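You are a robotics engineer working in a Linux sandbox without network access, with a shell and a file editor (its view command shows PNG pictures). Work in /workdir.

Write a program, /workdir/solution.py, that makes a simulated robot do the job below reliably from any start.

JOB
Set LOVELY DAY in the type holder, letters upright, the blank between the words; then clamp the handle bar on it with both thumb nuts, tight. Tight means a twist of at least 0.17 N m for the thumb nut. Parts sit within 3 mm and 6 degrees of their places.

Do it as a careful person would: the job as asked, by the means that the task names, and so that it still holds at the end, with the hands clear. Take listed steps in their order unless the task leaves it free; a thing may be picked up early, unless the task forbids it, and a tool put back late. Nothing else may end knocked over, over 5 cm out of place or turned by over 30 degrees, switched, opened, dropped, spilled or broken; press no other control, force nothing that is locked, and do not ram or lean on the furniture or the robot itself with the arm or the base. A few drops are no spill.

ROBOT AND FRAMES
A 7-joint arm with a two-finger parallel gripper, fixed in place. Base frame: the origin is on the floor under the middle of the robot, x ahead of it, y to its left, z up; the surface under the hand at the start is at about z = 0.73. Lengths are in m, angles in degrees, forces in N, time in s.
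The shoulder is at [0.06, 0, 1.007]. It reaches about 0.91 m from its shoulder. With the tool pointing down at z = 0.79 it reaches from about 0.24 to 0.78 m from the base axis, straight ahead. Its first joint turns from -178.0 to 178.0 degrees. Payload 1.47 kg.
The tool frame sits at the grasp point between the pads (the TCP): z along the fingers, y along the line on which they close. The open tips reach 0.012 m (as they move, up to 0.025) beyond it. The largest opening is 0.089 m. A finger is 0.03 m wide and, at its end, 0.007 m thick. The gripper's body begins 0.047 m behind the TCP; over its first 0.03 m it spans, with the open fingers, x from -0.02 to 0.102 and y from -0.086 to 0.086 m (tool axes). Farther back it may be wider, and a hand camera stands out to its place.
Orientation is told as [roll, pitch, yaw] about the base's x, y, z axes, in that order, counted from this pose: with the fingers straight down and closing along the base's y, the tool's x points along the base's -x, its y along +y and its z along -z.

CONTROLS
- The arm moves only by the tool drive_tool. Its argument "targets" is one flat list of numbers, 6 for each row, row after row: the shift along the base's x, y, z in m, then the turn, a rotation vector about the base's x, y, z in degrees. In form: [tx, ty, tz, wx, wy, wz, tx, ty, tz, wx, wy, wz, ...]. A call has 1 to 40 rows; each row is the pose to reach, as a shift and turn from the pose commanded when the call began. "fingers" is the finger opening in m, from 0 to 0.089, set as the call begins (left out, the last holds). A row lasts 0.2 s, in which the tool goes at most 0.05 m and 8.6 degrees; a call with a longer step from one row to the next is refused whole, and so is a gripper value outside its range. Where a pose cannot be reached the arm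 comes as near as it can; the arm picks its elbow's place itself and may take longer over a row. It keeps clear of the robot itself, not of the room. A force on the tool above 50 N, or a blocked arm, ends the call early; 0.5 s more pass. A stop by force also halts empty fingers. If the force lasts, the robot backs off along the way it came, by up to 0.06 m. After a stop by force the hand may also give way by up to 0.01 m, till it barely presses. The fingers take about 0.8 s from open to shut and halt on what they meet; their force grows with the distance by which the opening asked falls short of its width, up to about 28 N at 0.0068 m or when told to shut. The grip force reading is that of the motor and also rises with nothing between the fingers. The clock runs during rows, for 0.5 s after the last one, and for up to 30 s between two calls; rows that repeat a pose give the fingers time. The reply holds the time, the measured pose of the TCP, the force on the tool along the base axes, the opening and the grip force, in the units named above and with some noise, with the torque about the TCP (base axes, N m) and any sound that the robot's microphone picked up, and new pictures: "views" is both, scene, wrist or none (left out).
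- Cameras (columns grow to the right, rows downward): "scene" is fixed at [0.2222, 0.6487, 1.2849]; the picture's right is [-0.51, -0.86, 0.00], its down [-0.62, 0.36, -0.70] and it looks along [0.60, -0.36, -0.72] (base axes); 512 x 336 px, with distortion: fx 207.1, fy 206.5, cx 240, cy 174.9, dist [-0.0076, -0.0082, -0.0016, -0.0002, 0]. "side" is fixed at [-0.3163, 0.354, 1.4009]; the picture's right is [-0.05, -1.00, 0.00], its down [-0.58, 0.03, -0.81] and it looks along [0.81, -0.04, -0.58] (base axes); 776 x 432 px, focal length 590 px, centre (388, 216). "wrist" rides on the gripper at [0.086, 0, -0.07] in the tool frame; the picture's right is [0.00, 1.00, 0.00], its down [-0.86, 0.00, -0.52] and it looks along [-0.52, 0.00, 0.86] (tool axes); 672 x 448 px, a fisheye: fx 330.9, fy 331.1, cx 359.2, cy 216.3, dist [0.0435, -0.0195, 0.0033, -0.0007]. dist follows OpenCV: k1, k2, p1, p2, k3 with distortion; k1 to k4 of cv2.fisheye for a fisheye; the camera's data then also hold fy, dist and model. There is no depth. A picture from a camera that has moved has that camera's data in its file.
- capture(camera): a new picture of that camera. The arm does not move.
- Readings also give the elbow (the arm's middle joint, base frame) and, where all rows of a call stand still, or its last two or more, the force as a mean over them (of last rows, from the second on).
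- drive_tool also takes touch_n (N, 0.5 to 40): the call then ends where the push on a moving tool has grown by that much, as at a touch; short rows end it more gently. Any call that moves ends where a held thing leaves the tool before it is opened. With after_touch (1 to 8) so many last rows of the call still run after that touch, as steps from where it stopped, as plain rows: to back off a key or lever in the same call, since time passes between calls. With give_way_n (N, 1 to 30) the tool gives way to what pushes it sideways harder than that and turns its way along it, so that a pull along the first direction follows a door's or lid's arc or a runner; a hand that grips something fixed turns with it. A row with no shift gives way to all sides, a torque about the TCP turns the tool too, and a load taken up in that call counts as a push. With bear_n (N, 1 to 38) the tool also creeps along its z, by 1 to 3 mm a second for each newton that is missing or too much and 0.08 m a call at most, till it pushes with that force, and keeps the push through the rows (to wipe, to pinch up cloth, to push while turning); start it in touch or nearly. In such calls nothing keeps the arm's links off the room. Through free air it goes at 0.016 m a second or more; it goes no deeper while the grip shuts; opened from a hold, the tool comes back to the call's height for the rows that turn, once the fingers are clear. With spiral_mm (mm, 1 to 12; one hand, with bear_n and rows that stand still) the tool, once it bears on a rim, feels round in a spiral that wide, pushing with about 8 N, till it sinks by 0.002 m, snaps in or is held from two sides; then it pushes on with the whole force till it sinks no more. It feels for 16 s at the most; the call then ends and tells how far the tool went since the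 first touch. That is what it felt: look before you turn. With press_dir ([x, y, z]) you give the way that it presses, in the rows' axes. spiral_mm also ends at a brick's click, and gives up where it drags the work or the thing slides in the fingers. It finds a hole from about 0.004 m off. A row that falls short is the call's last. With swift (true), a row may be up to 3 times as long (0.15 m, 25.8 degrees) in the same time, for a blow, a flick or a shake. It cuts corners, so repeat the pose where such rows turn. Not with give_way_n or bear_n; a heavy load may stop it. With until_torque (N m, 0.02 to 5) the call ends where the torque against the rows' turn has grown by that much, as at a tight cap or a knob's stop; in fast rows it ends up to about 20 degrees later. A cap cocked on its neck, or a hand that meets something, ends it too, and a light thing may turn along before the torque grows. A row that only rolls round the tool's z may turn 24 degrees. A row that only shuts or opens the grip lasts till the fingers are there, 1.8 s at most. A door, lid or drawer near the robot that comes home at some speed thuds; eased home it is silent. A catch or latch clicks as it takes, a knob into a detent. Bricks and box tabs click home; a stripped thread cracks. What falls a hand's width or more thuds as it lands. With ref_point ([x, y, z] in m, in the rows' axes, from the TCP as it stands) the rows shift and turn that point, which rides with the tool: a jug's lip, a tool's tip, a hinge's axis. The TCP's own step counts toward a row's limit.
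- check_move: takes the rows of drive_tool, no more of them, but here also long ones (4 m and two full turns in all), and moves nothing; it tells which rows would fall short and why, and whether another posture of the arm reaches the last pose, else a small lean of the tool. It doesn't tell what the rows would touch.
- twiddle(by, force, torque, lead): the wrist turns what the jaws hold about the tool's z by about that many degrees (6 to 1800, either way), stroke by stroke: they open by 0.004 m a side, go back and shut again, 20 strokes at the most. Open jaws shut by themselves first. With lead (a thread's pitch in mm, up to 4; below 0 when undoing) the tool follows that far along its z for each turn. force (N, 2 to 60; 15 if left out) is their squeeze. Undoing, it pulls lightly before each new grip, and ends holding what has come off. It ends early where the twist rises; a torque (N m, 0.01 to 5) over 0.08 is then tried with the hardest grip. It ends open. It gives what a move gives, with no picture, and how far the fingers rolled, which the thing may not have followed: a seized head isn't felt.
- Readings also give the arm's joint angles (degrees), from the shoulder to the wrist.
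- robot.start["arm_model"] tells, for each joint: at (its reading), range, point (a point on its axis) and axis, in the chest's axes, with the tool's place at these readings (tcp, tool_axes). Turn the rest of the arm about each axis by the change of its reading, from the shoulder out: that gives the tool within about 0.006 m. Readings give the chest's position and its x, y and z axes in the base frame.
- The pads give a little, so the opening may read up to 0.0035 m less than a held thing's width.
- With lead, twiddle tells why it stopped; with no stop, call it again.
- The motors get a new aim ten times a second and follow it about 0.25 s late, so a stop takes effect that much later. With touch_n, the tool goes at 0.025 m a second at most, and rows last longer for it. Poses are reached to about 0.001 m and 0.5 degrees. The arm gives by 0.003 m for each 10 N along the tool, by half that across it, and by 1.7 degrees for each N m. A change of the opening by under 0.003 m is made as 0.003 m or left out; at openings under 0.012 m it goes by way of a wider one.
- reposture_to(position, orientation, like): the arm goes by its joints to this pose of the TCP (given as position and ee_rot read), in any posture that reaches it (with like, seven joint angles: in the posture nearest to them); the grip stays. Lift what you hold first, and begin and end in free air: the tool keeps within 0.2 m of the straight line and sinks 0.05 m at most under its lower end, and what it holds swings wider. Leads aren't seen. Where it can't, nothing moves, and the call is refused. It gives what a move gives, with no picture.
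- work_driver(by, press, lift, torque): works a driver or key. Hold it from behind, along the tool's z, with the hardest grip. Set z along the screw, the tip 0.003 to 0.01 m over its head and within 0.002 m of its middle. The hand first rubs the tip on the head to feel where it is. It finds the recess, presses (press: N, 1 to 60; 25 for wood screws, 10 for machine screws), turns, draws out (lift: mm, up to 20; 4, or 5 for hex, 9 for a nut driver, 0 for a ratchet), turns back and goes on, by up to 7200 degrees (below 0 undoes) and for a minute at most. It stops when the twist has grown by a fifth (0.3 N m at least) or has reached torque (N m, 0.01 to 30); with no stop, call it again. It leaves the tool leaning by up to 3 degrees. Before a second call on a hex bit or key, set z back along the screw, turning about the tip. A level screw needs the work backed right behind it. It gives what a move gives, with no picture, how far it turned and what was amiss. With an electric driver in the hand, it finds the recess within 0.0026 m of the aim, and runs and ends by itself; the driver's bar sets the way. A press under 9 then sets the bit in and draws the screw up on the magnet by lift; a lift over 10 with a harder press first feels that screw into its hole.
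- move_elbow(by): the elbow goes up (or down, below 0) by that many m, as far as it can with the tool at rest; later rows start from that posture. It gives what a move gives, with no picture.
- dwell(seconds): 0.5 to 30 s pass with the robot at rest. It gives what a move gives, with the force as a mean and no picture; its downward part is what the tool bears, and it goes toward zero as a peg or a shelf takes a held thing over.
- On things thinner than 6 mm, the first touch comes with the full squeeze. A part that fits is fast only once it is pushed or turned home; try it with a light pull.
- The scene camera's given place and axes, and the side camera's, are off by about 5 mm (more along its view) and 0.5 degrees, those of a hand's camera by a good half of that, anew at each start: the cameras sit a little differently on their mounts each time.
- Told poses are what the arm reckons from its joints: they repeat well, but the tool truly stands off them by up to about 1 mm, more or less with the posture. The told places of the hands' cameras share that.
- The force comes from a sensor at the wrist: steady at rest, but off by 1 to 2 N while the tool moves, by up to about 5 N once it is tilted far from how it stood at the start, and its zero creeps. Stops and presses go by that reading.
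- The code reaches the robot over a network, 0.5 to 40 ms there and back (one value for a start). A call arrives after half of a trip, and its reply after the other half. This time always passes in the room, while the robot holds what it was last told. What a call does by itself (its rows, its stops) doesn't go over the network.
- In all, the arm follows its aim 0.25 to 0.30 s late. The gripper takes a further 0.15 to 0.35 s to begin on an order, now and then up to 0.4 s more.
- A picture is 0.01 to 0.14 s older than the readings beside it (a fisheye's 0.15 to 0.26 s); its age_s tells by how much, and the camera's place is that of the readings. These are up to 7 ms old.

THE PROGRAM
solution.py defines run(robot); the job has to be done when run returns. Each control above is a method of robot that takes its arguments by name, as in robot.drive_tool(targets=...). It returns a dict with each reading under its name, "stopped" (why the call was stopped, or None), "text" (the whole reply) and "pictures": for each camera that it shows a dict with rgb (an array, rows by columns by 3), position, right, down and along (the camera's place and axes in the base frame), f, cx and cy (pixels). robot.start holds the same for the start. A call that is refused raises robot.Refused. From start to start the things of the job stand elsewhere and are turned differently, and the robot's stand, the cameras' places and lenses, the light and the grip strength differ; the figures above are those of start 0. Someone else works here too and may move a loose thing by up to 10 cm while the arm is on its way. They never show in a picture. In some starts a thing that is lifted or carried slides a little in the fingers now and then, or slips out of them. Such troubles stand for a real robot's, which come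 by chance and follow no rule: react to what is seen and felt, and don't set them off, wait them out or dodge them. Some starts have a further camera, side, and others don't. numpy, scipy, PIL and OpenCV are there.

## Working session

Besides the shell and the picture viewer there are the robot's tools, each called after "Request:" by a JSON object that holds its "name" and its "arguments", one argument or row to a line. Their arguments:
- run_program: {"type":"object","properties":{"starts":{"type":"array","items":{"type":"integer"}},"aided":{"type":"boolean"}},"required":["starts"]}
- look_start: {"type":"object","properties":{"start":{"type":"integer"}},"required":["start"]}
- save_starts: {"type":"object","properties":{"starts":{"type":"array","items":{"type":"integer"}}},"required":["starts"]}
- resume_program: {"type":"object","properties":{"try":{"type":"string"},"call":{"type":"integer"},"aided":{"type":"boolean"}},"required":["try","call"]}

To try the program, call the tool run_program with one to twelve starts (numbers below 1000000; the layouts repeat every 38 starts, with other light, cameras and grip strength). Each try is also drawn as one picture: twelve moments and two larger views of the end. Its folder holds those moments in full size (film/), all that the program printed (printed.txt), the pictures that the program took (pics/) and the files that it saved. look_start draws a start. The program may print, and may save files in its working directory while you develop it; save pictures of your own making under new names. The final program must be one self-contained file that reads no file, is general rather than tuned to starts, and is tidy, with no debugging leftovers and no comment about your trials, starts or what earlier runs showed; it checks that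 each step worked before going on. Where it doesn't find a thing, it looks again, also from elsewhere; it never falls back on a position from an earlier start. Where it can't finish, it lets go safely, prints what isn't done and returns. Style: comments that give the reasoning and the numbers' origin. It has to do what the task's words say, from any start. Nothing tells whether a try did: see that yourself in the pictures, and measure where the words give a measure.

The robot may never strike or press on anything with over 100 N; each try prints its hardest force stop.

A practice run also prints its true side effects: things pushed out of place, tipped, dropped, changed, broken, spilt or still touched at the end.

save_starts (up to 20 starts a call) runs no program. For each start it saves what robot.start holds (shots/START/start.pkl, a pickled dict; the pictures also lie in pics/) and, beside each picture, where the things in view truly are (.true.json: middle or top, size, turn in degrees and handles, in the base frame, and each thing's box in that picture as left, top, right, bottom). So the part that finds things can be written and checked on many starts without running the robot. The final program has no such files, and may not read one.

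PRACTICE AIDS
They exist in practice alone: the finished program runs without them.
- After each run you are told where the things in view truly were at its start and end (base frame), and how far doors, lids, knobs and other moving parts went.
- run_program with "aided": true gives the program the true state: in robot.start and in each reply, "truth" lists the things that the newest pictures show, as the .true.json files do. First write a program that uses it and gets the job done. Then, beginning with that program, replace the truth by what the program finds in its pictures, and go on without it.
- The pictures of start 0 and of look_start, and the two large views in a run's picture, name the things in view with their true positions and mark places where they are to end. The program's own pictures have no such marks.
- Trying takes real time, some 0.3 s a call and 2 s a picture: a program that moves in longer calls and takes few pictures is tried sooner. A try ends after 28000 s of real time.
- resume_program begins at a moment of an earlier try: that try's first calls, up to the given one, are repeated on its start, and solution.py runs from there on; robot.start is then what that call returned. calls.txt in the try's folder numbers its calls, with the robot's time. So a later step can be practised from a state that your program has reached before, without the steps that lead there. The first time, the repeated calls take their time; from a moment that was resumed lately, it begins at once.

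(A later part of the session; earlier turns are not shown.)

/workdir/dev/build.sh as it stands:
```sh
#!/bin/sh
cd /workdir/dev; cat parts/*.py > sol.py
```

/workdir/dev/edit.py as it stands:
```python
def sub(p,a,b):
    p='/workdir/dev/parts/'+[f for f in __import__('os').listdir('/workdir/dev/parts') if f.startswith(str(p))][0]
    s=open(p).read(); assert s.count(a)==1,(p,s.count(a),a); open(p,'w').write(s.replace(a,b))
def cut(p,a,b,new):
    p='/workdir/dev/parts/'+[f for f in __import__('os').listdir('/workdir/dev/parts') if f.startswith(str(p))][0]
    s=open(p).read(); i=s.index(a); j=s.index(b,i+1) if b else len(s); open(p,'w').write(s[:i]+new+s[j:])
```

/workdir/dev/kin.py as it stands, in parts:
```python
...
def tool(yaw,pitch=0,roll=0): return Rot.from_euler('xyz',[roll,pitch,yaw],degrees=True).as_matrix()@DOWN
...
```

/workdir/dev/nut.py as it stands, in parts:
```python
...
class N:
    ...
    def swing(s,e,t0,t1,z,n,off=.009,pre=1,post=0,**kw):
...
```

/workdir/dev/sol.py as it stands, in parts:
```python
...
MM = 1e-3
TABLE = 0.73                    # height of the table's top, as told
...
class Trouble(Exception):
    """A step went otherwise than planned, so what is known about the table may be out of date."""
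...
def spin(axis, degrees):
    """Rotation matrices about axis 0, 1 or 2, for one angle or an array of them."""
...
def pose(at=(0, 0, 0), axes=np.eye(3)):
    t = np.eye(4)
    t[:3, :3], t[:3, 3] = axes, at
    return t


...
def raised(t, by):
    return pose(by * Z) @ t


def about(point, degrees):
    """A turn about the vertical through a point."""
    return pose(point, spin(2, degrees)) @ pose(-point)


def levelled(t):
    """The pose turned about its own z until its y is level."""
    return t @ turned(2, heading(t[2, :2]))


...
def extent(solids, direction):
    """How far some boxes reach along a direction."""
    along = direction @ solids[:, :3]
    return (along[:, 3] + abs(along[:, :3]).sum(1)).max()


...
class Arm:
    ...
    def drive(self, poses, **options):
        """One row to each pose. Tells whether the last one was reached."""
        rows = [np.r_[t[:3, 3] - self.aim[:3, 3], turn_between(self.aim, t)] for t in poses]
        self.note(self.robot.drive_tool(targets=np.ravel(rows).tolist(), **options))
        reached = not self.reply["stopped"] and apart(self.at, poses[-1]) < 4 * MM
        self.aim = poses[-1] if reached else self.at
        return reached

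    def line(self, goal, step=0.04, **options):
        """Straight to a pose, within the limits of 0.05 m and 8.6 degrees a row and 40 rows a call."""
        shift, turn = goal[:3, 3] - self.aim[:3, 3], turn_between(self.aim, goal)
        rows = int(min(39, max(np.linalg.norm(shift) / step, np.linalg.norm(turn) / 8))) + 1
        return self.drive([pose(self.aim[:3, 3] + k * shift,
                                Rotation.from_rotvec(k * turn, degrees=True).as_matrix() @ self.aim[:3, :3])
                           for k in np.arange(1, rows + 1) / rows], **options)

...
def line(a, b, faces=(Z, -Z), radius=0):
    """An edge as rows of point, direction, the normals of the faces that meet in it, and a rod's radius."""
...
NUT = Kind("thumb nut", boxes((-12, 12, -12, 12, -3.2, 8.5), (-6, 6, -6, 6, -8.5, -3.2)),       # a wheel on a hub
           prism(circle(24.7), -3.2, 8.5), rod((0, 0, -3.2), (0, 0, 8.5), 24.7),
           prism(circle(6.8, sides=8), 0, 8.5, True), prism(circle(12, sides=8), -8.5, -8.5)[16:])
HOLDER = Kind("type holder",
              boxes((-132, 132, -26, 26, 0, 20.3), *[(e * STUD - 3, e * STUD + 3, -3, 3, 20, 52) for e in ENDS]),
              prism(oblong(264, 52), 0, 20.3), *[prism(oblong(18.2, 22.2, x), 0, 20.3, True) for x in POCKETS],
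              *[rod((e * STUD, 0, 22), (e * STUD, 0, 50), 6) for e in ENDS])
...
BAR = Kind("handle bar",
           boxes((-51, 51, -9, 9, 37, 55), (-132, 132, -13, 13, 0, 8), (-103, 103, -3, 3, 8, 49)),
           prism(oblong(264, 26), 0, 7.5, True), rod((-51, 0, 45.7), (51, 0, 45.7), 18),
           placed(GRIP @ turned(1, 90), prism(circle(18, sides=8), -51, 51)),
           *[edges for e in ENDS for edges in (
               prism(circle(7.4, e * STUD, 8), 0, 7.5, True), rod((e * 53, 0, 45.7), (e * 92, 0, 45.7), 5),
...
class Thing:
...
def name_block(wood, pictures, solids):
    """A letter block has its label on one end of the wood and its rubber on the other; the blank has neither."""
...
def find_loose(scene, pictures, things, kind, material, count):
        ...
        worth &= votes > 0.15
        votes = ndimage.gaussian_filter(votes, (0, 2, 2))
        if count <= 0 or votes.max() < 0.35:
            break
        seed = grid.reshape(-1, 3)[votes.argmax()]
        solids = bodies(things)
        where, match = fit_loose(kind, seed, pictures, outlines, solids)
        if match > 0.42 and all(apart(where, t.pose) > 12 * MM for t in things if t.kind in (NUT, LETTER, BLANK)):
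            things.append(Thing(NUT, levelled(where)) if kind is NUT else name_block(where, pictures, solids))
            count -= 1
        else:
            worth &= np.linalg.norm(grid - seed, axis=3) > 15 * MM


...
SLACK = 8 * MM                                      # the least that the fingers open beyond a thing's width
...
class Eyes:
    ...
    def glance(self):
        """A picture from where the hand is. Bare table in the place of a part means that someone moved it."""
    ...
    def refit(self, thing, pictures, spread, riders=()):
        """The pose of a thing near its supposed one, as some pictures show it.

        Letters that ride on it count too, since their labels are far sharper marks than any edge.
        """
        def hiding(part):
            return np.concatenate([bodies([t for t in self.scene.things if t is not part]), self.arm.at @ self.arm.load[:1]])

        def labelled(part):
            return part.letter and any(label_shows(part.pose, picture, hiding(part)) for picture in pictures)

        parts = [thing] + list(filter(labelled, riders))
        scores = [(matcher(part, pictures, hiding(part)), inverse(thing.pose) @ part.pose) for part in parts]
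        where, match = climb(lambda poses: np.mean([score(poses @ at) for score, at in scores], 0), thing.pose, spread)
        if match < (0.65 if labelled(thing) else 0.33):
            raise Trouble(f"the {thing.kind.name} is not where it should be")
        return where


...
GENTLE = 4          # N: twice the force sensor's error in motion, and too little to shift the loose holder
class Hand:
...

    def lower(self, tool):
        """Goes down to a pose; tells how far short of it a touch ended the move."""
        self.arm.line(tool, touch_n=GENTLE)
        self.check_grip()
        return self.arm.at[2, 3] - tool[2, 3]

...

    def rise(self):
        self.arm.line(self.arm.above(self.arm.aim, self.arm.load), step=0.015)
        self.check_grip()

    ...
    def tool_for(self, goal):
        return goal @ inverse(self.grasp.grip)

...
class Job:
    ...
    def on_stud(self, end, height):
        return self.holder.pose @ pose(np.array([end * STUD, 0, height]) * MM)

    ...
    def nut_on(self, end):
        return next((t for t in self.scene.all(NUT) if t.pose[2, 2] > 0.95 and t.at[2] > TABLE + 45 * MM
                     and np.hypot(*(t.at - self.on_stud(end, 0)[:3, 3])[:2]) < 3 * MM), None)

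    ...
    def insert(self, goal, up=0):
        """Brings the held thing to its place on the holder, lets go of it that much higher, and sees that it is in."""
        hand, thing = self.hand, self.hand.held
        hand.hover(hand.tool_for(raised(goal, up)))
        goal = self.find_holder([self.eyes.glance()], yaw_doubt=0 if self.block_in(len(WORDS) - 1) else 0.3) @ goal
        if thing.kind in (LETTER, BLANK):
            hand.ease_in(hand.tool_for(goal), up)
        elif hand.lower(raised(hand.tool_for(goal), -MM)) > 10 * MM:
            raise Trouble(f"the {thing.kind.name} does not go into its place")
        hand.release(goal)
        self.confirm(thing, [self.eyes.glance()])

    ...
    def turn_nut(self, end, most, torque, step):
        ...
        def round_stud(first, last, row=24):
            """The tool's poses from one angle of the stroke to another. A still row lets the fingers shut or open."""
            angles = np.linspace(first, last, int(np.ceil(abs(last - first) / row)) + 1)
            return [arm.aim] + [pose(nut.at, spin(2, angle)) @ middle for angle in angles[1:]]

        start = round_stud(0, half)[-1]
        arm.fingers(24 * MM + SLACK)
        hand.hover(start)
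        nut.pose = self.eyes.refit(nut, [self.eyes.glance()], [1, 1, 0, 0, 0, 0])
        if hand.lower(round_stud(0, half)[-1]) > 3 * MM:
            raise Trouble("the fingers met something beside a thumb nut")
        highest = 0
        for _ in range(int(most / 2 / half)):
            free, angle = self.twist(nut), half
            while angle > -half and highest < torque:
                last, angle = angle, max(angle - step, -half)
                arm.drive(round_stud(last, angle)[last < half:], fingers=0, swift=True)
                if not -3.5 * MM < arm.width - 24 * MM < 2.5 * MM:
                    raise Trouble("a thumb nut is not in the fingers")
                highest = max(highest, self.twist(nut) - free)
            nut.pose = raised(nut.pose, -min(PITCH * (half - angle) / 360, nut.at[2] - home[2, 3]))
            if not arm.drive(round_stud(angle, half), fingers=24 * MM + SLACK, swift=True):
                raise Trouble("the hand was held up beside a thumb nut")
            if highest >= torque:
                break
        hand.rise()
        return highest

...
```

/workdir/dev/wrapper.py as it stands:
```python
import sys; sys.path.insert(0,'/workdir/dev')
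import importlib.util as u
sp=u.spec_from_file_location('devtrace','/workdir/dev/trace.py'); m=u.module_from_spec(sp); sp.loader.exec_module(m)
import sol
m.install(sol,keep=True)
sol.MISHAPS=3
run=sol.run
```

```bash
cd /workdir && cat solution.py; ls runs | tail -12; for r in 036* 037* 038*; do :; done; for d in runs/036* runs/037* runs/038*; do echo $d; head -60 $d/printed.txt | cut -c1-200; done
```

```text
import sys; sys.path.insert(0,'/workdir/dev')
from resume import *
def run(robot):
    job=job_at(robot,'032_start44',47); arm=job.arm; hand=job.hand; H=job.holder.pose
    nut=arm.at@hand.grasp.grip; R=H[:3,:3]
    goal=min((job.on_stud(e,ENGAGED) for e in ENDS),key=lambda g:apart(g,nut)); goal[:3,:3]=nut[:3,:3]
    home=hand.tool_for(goal)
    def rel(): return (arm.at[:3,3]-home[:3,3])@R*1e3
    def hold(): t=truth(robot,'type holder')[0]; return t[0][:2],t[1]
    centre=np.zeros(3)
    for n,(dx,dy) in enumerate([(0,2),(-2,0),(0,-2),(2.5,0),(-1.5,-1.5),(1.5,1.5),(-1.5,1.5),(1.5,-1.5)]):
        tool=pose(R@(centre+[dx,dy,0])*MM)@home; t0=arm.reply['clock']
        arm.line(raised(tool,.015)); arm.line(raised(tool,-MM),touch_n=4)
        s='%s at %s'%((dx,dy),rel())
        if n%2==0 and rel()[2]>2:
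            hand.press(); s+=' press %s'%rel()
            if rel()[2]>2: hand.press(spiral_mm=4); s+=' spiral %s'%rel()
        elif rel()[2]>2:
            for k in range(1,25):
                aim=pose(spin(2,137.5*k)@X*0.6*MM*k**.5)@tool
                arm.drive([raised(arm.at,3*MM),raised(aim,7*MM)]); arm.line(raised(aim,-MM),step=.002,touch_n=3); s+=' %s'%rel()
                if rel()[2]<2: break
        if rel()[2]<2: centre=rel()*[1,1,0]
        s+=' %.0fs %s'%(arm.reply['clock']-t0,hold())
        arm.line(raised(arm.at,.003)); f=arm.force; arm.line(raised(arm.at,.009))
        print(s,'lift',f,hold(),[x[2] for x in truth(robot,'thumb nut') if x[0][2]>.76])
029_start39
030_start39
031_start39
032_start39
032_start41
032_start44
033_start41
034_start41
035_start41
036_start44
037_start44
038_start44
runs/036_start44
(0, 0, 0) | 14.4 f[-0.1  0.1 -0.3] m[ 0.8 -2.1  0.0] | 9.6 f[0.2 0.1 0.1] m[-1.5  1.4 -1.0] | 4.7 f[ 0.4  0.2 -0.2] m[1.3 4.3 0.0] | -0.1 f[ 0.1 -0.4 -0.2] m[10.5  2.4 -2.0] 0.793 0 after 1
(1, 0, 0) | 13.5 f[-0.1  0.1  0.3] m[-4.2 -1.5  0.0] | 10.2 f[-0.2  0.3  0.5] m[-7.7 -3.7  0.0] | 5.4 f[0.2 0.4 1.1] m[-6.1 -7.9  1.0] STOP 0.798 1 after 1
(-1, 0, 0) | 14.4 f[0.0 0.0 0.2] m[0.0 0.0 2.0] | 10.0 f[ 0.1 -0.2 -0.3] m[2.8 1.5 1.0] | 4.4 f[-0.0 -0.2 -0.2] m[ 1.5 -1.4  2.0] | 0.0 f[ 0.1 -0.3  0.2] m[3.4 3.6 2.0] 0.793 1 after 1
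(0, 1, 0) | 16.0 f[-0.0 -0.5  0.1] m[ 0.6  2.1 -4.0] STOP 0.809 1 after 1
(0, -1, 0) | 14.3 f[0.4 0.3 0.3] m[ 7.1 -1.2  5.0] | 10.8 f[0.4 0.6 0.3] m[2.1 0.8 6.0] | 5.8 f[ 0.2 -0.1  0.7] m[-0.5 -7.8  2.0] | 5.3 f[ 0.2 -0.4  0.4] m[10.6  1.0  1.0] STOP 0.798 1 after 1
(0, 0, 0.5) | 14.2 f[-0.0  0.4 -0.2] m[ 1.5 -2.8 -4.0] | 10.0 f[ 0.0  0.2 -0.1] m[ 0.7  0.7 -3.0] | 5.4 f[-0.1 -0.2  0.7] m[-2.6 -8.6 -1.0] | 5.2 f[-0.3 -0.3  1.0] m[ -1.7 -14.9  -2.0] STOP 0.798 1 af
(0, 0, -0.5) | 13.4 f[-0.1  0.1  0.6] m[ 3.6 -2.0  3.0] | 9.9 f[-0.1  0.3  0.2] m[ 6.4 -1.9  7.0] | 5.6 f[ 0.0 -0.6  1.5] m[ 3.7 -7.7  3.0] | 4.3 f[0.1 0.2 0.2] m[3.4 3.6 3.0] STOP 0.797 1 after 1
(2, 0, 0) | 17.9 f[-0.1 -0.2  0.2] m[ 2.2 -2.1  0.0] STOP 0.811 1 after 1
(0, 2, 0) | 18.0 f[0.1 0.4 0.2] m[-5.7 -0.2  0.0] STOP 0.811 1 after 1
(0, 0, 1) | 17.3 f[ 0.0 -0.2  0.1] m[-1.5  4.2 -4.0] STOP 0.81 1 after 1
(0, 1, 0.5) | 17.8 f[-0.0 -0.5  0.5] m[-5.0  0.6 -6.0] STOP 0.81 0 after 0
(0, 0, 0) | 14.0 f[-0.2  0.1 -0.0] m[-0.6 -3.6  0.0] | 10.5 f[-0.1 -0.5  0.1] m[ 7.8 -1.9  1.0] | 5.0 f[-0.3  0.3 -0.1] m[-4.9 -3.7  0.0] STOP 0.798 0 after 0
runs/037_start44
(0, 0) at [ 1.3  0.2 -0.0] True [(0.787, 0)]
(1, 0) at [-0.4  0.4  4.3] True [(0.791, 1)]
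(-1, 0) at [-1.0 -0.9  4.1] True [(0.791, 0)]
(0, 1) at [0.1 0.9 4.2] True [(0.791, 0)]
(0, -1) at [-0.4 -0.2  3.9] True [(0.791, 0)]
(2, 0) at [ 2.0 -0.6  3.7] True [(0.791, 1)]
(-2, 0) at [-1.6  0.7  3.7] True [(0.791, 0)]
(0, 2) at [-0.6  1.9  3.3] True [(0.791, 0)]
(0, -2) at [-0.2 -2.5 -0.8] True [(0.787, 0)]
(3, 0) at [ 3.8 -0.0  3.4] True [(0.791, 2)]
(0, -3) at [-0.2 -2.5 -0.8] True [(0.787, 0)]
(4.5, 0) at [ 4.1 -0.0  3.5] True [(0.791, 1)]
(0, 0) at [0.5 0.1 3.4] True [(0.791, 1)]
release (1.5, 0) [ 1.6 -0.7  3.1] [([0.438, 0.294, 0.785], -99.0, 79)]
runs/038_start44
(0, 2) at [0.3 2.2 4.3] press [0.7 1.9 3.7] spiral [ 0.7  0.8 -0.7] 11s ([0.513, 0.21], -47.0) lift [0.6 0.1 0.8] ([0.513, 0.21], -47.0) [0]
(-2, 0) at [-0.4  0.6  2.1] [-2.7  1.8  3.7] [-0.1 -0.6 -0.7] 8s ([0.512, 0.21], -46.0) lift [ 1.3  0.8 -6.9] ([0.512, 0.209], -46.0) [0]
(0, -2) at [-0.7 -2.3 -0.4] 2s ([0.512, 0.209], -46.0) lift [-0.6 -0.6 -0.5] ([0.511, 0.209], -46.0) [0]
(2.5, 0) at [ 1.3 -2.3  3.0] [ 1.4 -2.0  3.5] [ 3.1 -3.5  3.6] [ 0.9 -1.3  3.1] [ 1.0 -3.0  2.8] [ 3.9 -1.9  3.6] [-0.4 -2.9 -0.0] 17s ([0.511, 0.209], -46.0) lift [ 0.1 -0.2  0.0] ([0.512, 0.209], -4
(-1.5, -1.5) at [-1.2 -3.1  0.9] 2s ([0.511, 0.209], -46.0) lift [-0.1 -0.1 -0.2] ([0.511, 0.209], -46.0) [1]
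(1.5, 1.5) at [ 1.0 -0.5  3.9] [-1.1 -2.4 -0.8] 5s ([0.512, 0.21], -46.0) lift [0.2 0.0 0.2] ([0.512, 0.21], -46.0) [0]
(-1.5, 1.5) at [-1.0 -1.3 -0.7] 2s ([0.513, 0.211], -46.0) lift [ 0.1  0.4 -0.3] ([0.513, 0.211], -46.0) [0]
(1.5, -1.5) at [-0.2 -1.6 -0.9] 2s ([0.513, 0.21], -46.0) lift [ 0.0 -0.1  0.2] ([0.513, 0.21], -45.0) [0]
```

```bash
cd /workdir && cat > /tmp/e1.py <<'EOF'
import sys; sys.path.insert(0,'/workdir/dev')
from edit import *
sub(70,'''    def lower(self, tool):
        """Goes down to a pose; tells how far short of it a touch ended the move."""
        self.arm.line(tool, touch_n=GENTLE)
''','''    def lower(self, tool, step=0.04, touch=GENTLE):
        """Goes down to a pose; tells how far short of it a touch ended the move."""
        self.arm.line(tool, step, touch_n=touch)
''')
sub(70,'''    def rise(self):
''','''    def slip_over(self, tool, drop, swing):
        """Lowers the bar or a nut over the studs, which leave it 1 mm of play; there it sinks deeper by a drop.

        Where it lands on a stud's tip, it is lifted off and tried a little aside, in the pattern of a sunflower's
        seeds, and turned by up to a swing.
        """
        highest = drop
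        for k in range(25):
            aim = pose(0.6 * MM * np.sqrt(k) * spin(2, 137.5 * k) @ X) @ about(tool[:3, 3], swing * np.sin(2 * k)) @ tool
            self.lower(raised(aim, highest + 4 * MM))
            short = self.lower(raised(aim, -MM), step=2 * MM, touch=3) - MM
            if short < highest - 0.6 * drop:
                return
            highest = max(highest, short)
            if highest > drop + 8 * MM:
                break
            self.arm.line(raised(self.arm.at, 4 * MM))
        raise Trouble(f"the {self.held.kind.name} does not go over the stud")

    def rise(self):
''')
sub(80,'''        elif hand.lower(raised(hand.tool_for(goal), -MM)) > 10 * MM:
            raise Trouble(f"the {thing.kind.name} does not go into its place")
''','''        elif thing.kind is BAR:
            hand.slip_over(hand.tool_for(goal), drop=17 * MM, swing=0.5)
        else:
            hand.slip_over(hand.tool_for(goal), drop=4 * MM, swing=0)
''')
sub(70,'''        if match < (0.65 if labelled(thing) else 0.33):''','''        if match < (0.65 if labelled(thing) else 0.22 if thing.kind is HOLDER else 0.33):''')
sub(60,'''            things.append(Thing(NUT, levelled(where)) if kind is NUT else name_block(where, pictures, solids))
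''','''            gap = -extent(where @ kind.solids, -Z) - TABLE
            where = raised(where, -gap) if kind is NUT and where[2, 2] > 0.99 and gap < 3 * MM else where
            things.append(Thing(NUT, levelled(where)) if kind is NUT else name_block(where, pictures, solids))
''')
sub(80,'''            if not arm.drive(round_stud(angle, half), fingers=24 * MM + SLACK, swift=True):
''','''            arm.drive(round_stud(angle, half), fingers=24 * MM + SLACK, swift=True)
            if arm.reply["stopped"]:
''')
sub(80,'''        nut.pose = self.eyes.refit(nut, [self.eyes.glance()], [1, 1, 0, 0, 0, 0])
''','''        nut.pose = self.eyes.refit(nut, [self.eyes.glance()], [1, 1, 0, 0, 0, 0])
''')
sub(80,'''np.hypot(*(t.at - self.on_stud(end, 0)[:3, 3])[:2]) < 3 * MM), None)''','''np.hypot(*(t.at - self.on_stud(end, 0)[:3, 3])[:2]) < 6 * MM), None)''')
EOF
python3 /tmp/e1.py && sh dev/build.sh && sed -i 's/MISHAPS=3/MISHAPS=6/' dev/wrapper.py && cp dev/wrapper.py solution.py; grep -v "^ *[0-9]* *held\|refit\|twists" runs/032_start44/trace.txt | cut -c1-150 | tail -40; grep -h "refit nut" runs/032_start44/trace.txt | cut -c1-170
```

```text
  252    lower short -0.1 xy [ 0.2 -0.4] tilt 0 [0.3 0.1 0.7] 
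  262    lower short 0.9 xy [ 0.1 -0.2] tilt 0 [2.6 0.0 1.6] 
  262    eased -0.1 up 0 xy [ 0.1 -0.2] [2.6 0.0 1.6] grip 25.3
  265 PICK A [156.0 391.9 746.7] tilt 0 grip [ 6.0 -0.0 30.8] w 20
  274    lower short 0.3 xy [-0.2 -0.2] tilt 0 [0.2 0.0 0.5] 
  286    lower short 12.7 xy [ 0.2 -0.4] tilt 0 [0.7 0.0 0.5] stopped in row 2: the force on the tool 
  288    PRESS {} sank 11.8 [-0.8 -0.5  3.9] 
  288    eased -0.1 up 0 xy [ 0.4 -0.3] [-0.5 -1.0  6.3] grip 25.1
  292 PICK Y [443.1 182.7 746.7] tilt 0 grip [-6.0 -0.0 30.8] w 20
  302    lower short -0.2 xy [-0.0 -0.0] tilt 0 [0.3 0.2 0.2] 
  311    lower short 10.8 xy [-0.1 -0.6] tilt 0 [ 0.7 -0.1  0.4] stopped in row 2: the force on the tool 
  313    PRESS {} sank 9.8 [-0.3 -1.3  4.2] 
  314    eased 0.0 up 0 xy [ 0.7 -0.4] [-1.2 -1.6  7.8] grip 25.0
  330 PICK bar [544.8 334.5 730.0] tilt 0 grip [ 0.0  0.0 59.7] w 18
  340    lower short -0.3 xy [-0.5  0.0] tilt 0 [0.4 0.1 0.6] 
  350    lower short 0.4 xy [ 0.0 -0.2] tilt 0 [0.1 0.1 0.2] 
  353 PICK nut [512.8  92.2 738.7] tilt 0 grip [ 0.0  0.0 22.5] w 24
  363    lower short -0.6 xy [-0.5  0.3] tilt 0 [0.3 0.0 0.6] 
  372    lower short 1.1 xy [ 0.1 -0.4] tilt 0 [ 0.0  0.0 -0.9] stopped in row 2: the force on the tool 
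  375 PICK nut [613.6 376.8 739.0] tilt 12 grip [ 0.9  0.0 22.3] w 24
  387    lower short 0.1 xy [-0.1 -0.1] tilt 12 [ 0.2 -0.1  0.7] 
  398    lower short 1.0 xy [-0.4  0.3] tilt 12 [0.0 0.3 0.7] stopped in row 2: the force on the tool 
  401    stroke tilt 0 half 45
  410    lower short -0.2 xy [-0.3 -0.7] tilt 0 [-0.1  0.0  0.6] 
  490 TURNED (-1, np.float64(1691.9999999999786), 0.1) {'step': 90} 0.026709821589711677 
  490    stroke tilt 0 half 45
  498    lower short -0.7 xy [-0.6 -0.3] tilt 0 [0.2 0.3 0.4] 
  574 TURNED (1, np.float64(1691.9999999999786), 0.1) {'step': 90} 0.04166280877860243 
  574    stroke tilt 0 half 45
  579    lower short 0.2 xy [-0.5 -0.4] tilt 0 [0.0 0.1 0.2] 
  668 TURNED (1, 1200, 0.1) {'step': 7.5} 0.1213807106547469 
  668    stroke tilt 0 half 45
  677    lower short -0.3 xy [-0.4  0.1] tilt 0 [ 0.4  0.2 -0.1] 
  722 TURNED (-1, 1200, 0.25) {'step': 7.5} 0.25833491634072814 
  722    stroke tilt 0 half 45
  731    lower short -0.4 xy [ 0.1 -0.2] tilt 0 [0.6 0.1 0.5] 
  735 TURNED (1, 1200, 0.25) {'step': 7.5} 0.26946483347854727 
  735    stroke tilt 0 half 45
  744    lower short -0.6 xy [-0.3  0.0] tilt 0 [0.6 0.6 0.4] 
  755 TURNED (-1, 1200, 0.25) {'step': 7.5} 0.2630570591566366 
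  359    refit nut m 0.64 d [ 0.4 -0.5  0.0] r [0.0 0.0 0.0] ERR [ 0.2 -0.3  0.7] yaw 0 tilt 0/0
  375    refit nut m 0.76 d [ 0.5 -0.9  0.0] r [0.0 0.0 0.0] ERR [-0.7  0.1 -0.0] yaw 0 tilt 0/0
  382    refit nut m 0.54 d [ 0.2 -0.4  0.0] r [0.0 0.0 0.0] ERR [-0.2  0.5  1.0] yaw 0 tilt 0/0
  401    refit nut m 0.69 d [-0.6  0.5  0.0] r [0.0 0.0 0.0] ERR [-0.3  0.2 -0.0] yaw 0 tilt 0/0
  408    refit nut m 0.62 d [ 0.7 -1.5  0.0] r [0.0 0.0 0.0] ERR [-0.6 -0.0 -0.0] yaw 0 tilt 0/0
  495    refit nut m 0.67 d [-0.5  0.3  0.0] r [0.0 0.0 0.0] ERR [-0.2 -0.0 -0.0] yaw 0 tilt 0/0
  577    refit nut m 0.67 d [-0.3 -0.2  0.0] r [0.0 0.0 0.0] ERR [-0.1 -0.3  0.5] yaw 0 tilt 0/0
  674    refit nut m 0.64 d [-0.0  0.3  0.0] r [0.0 0.0 0.0] ERR [-0.7 -0.2  0.5] yaw 0 tilt 0/0
  728    refit nut m 0.67 d [-1.2 -1.3  0.0] r [0.0 0.0 0.0] ERR [-0.4  0.1  0.3] yaw 0 tilt 0/0
  741    refit nut m 0.63 d [0.3 0.8 0.0] r [0.0 0.0 0.0] ERR [-0.2  0.1  0.6] yaw 0 tilt 0/0
```

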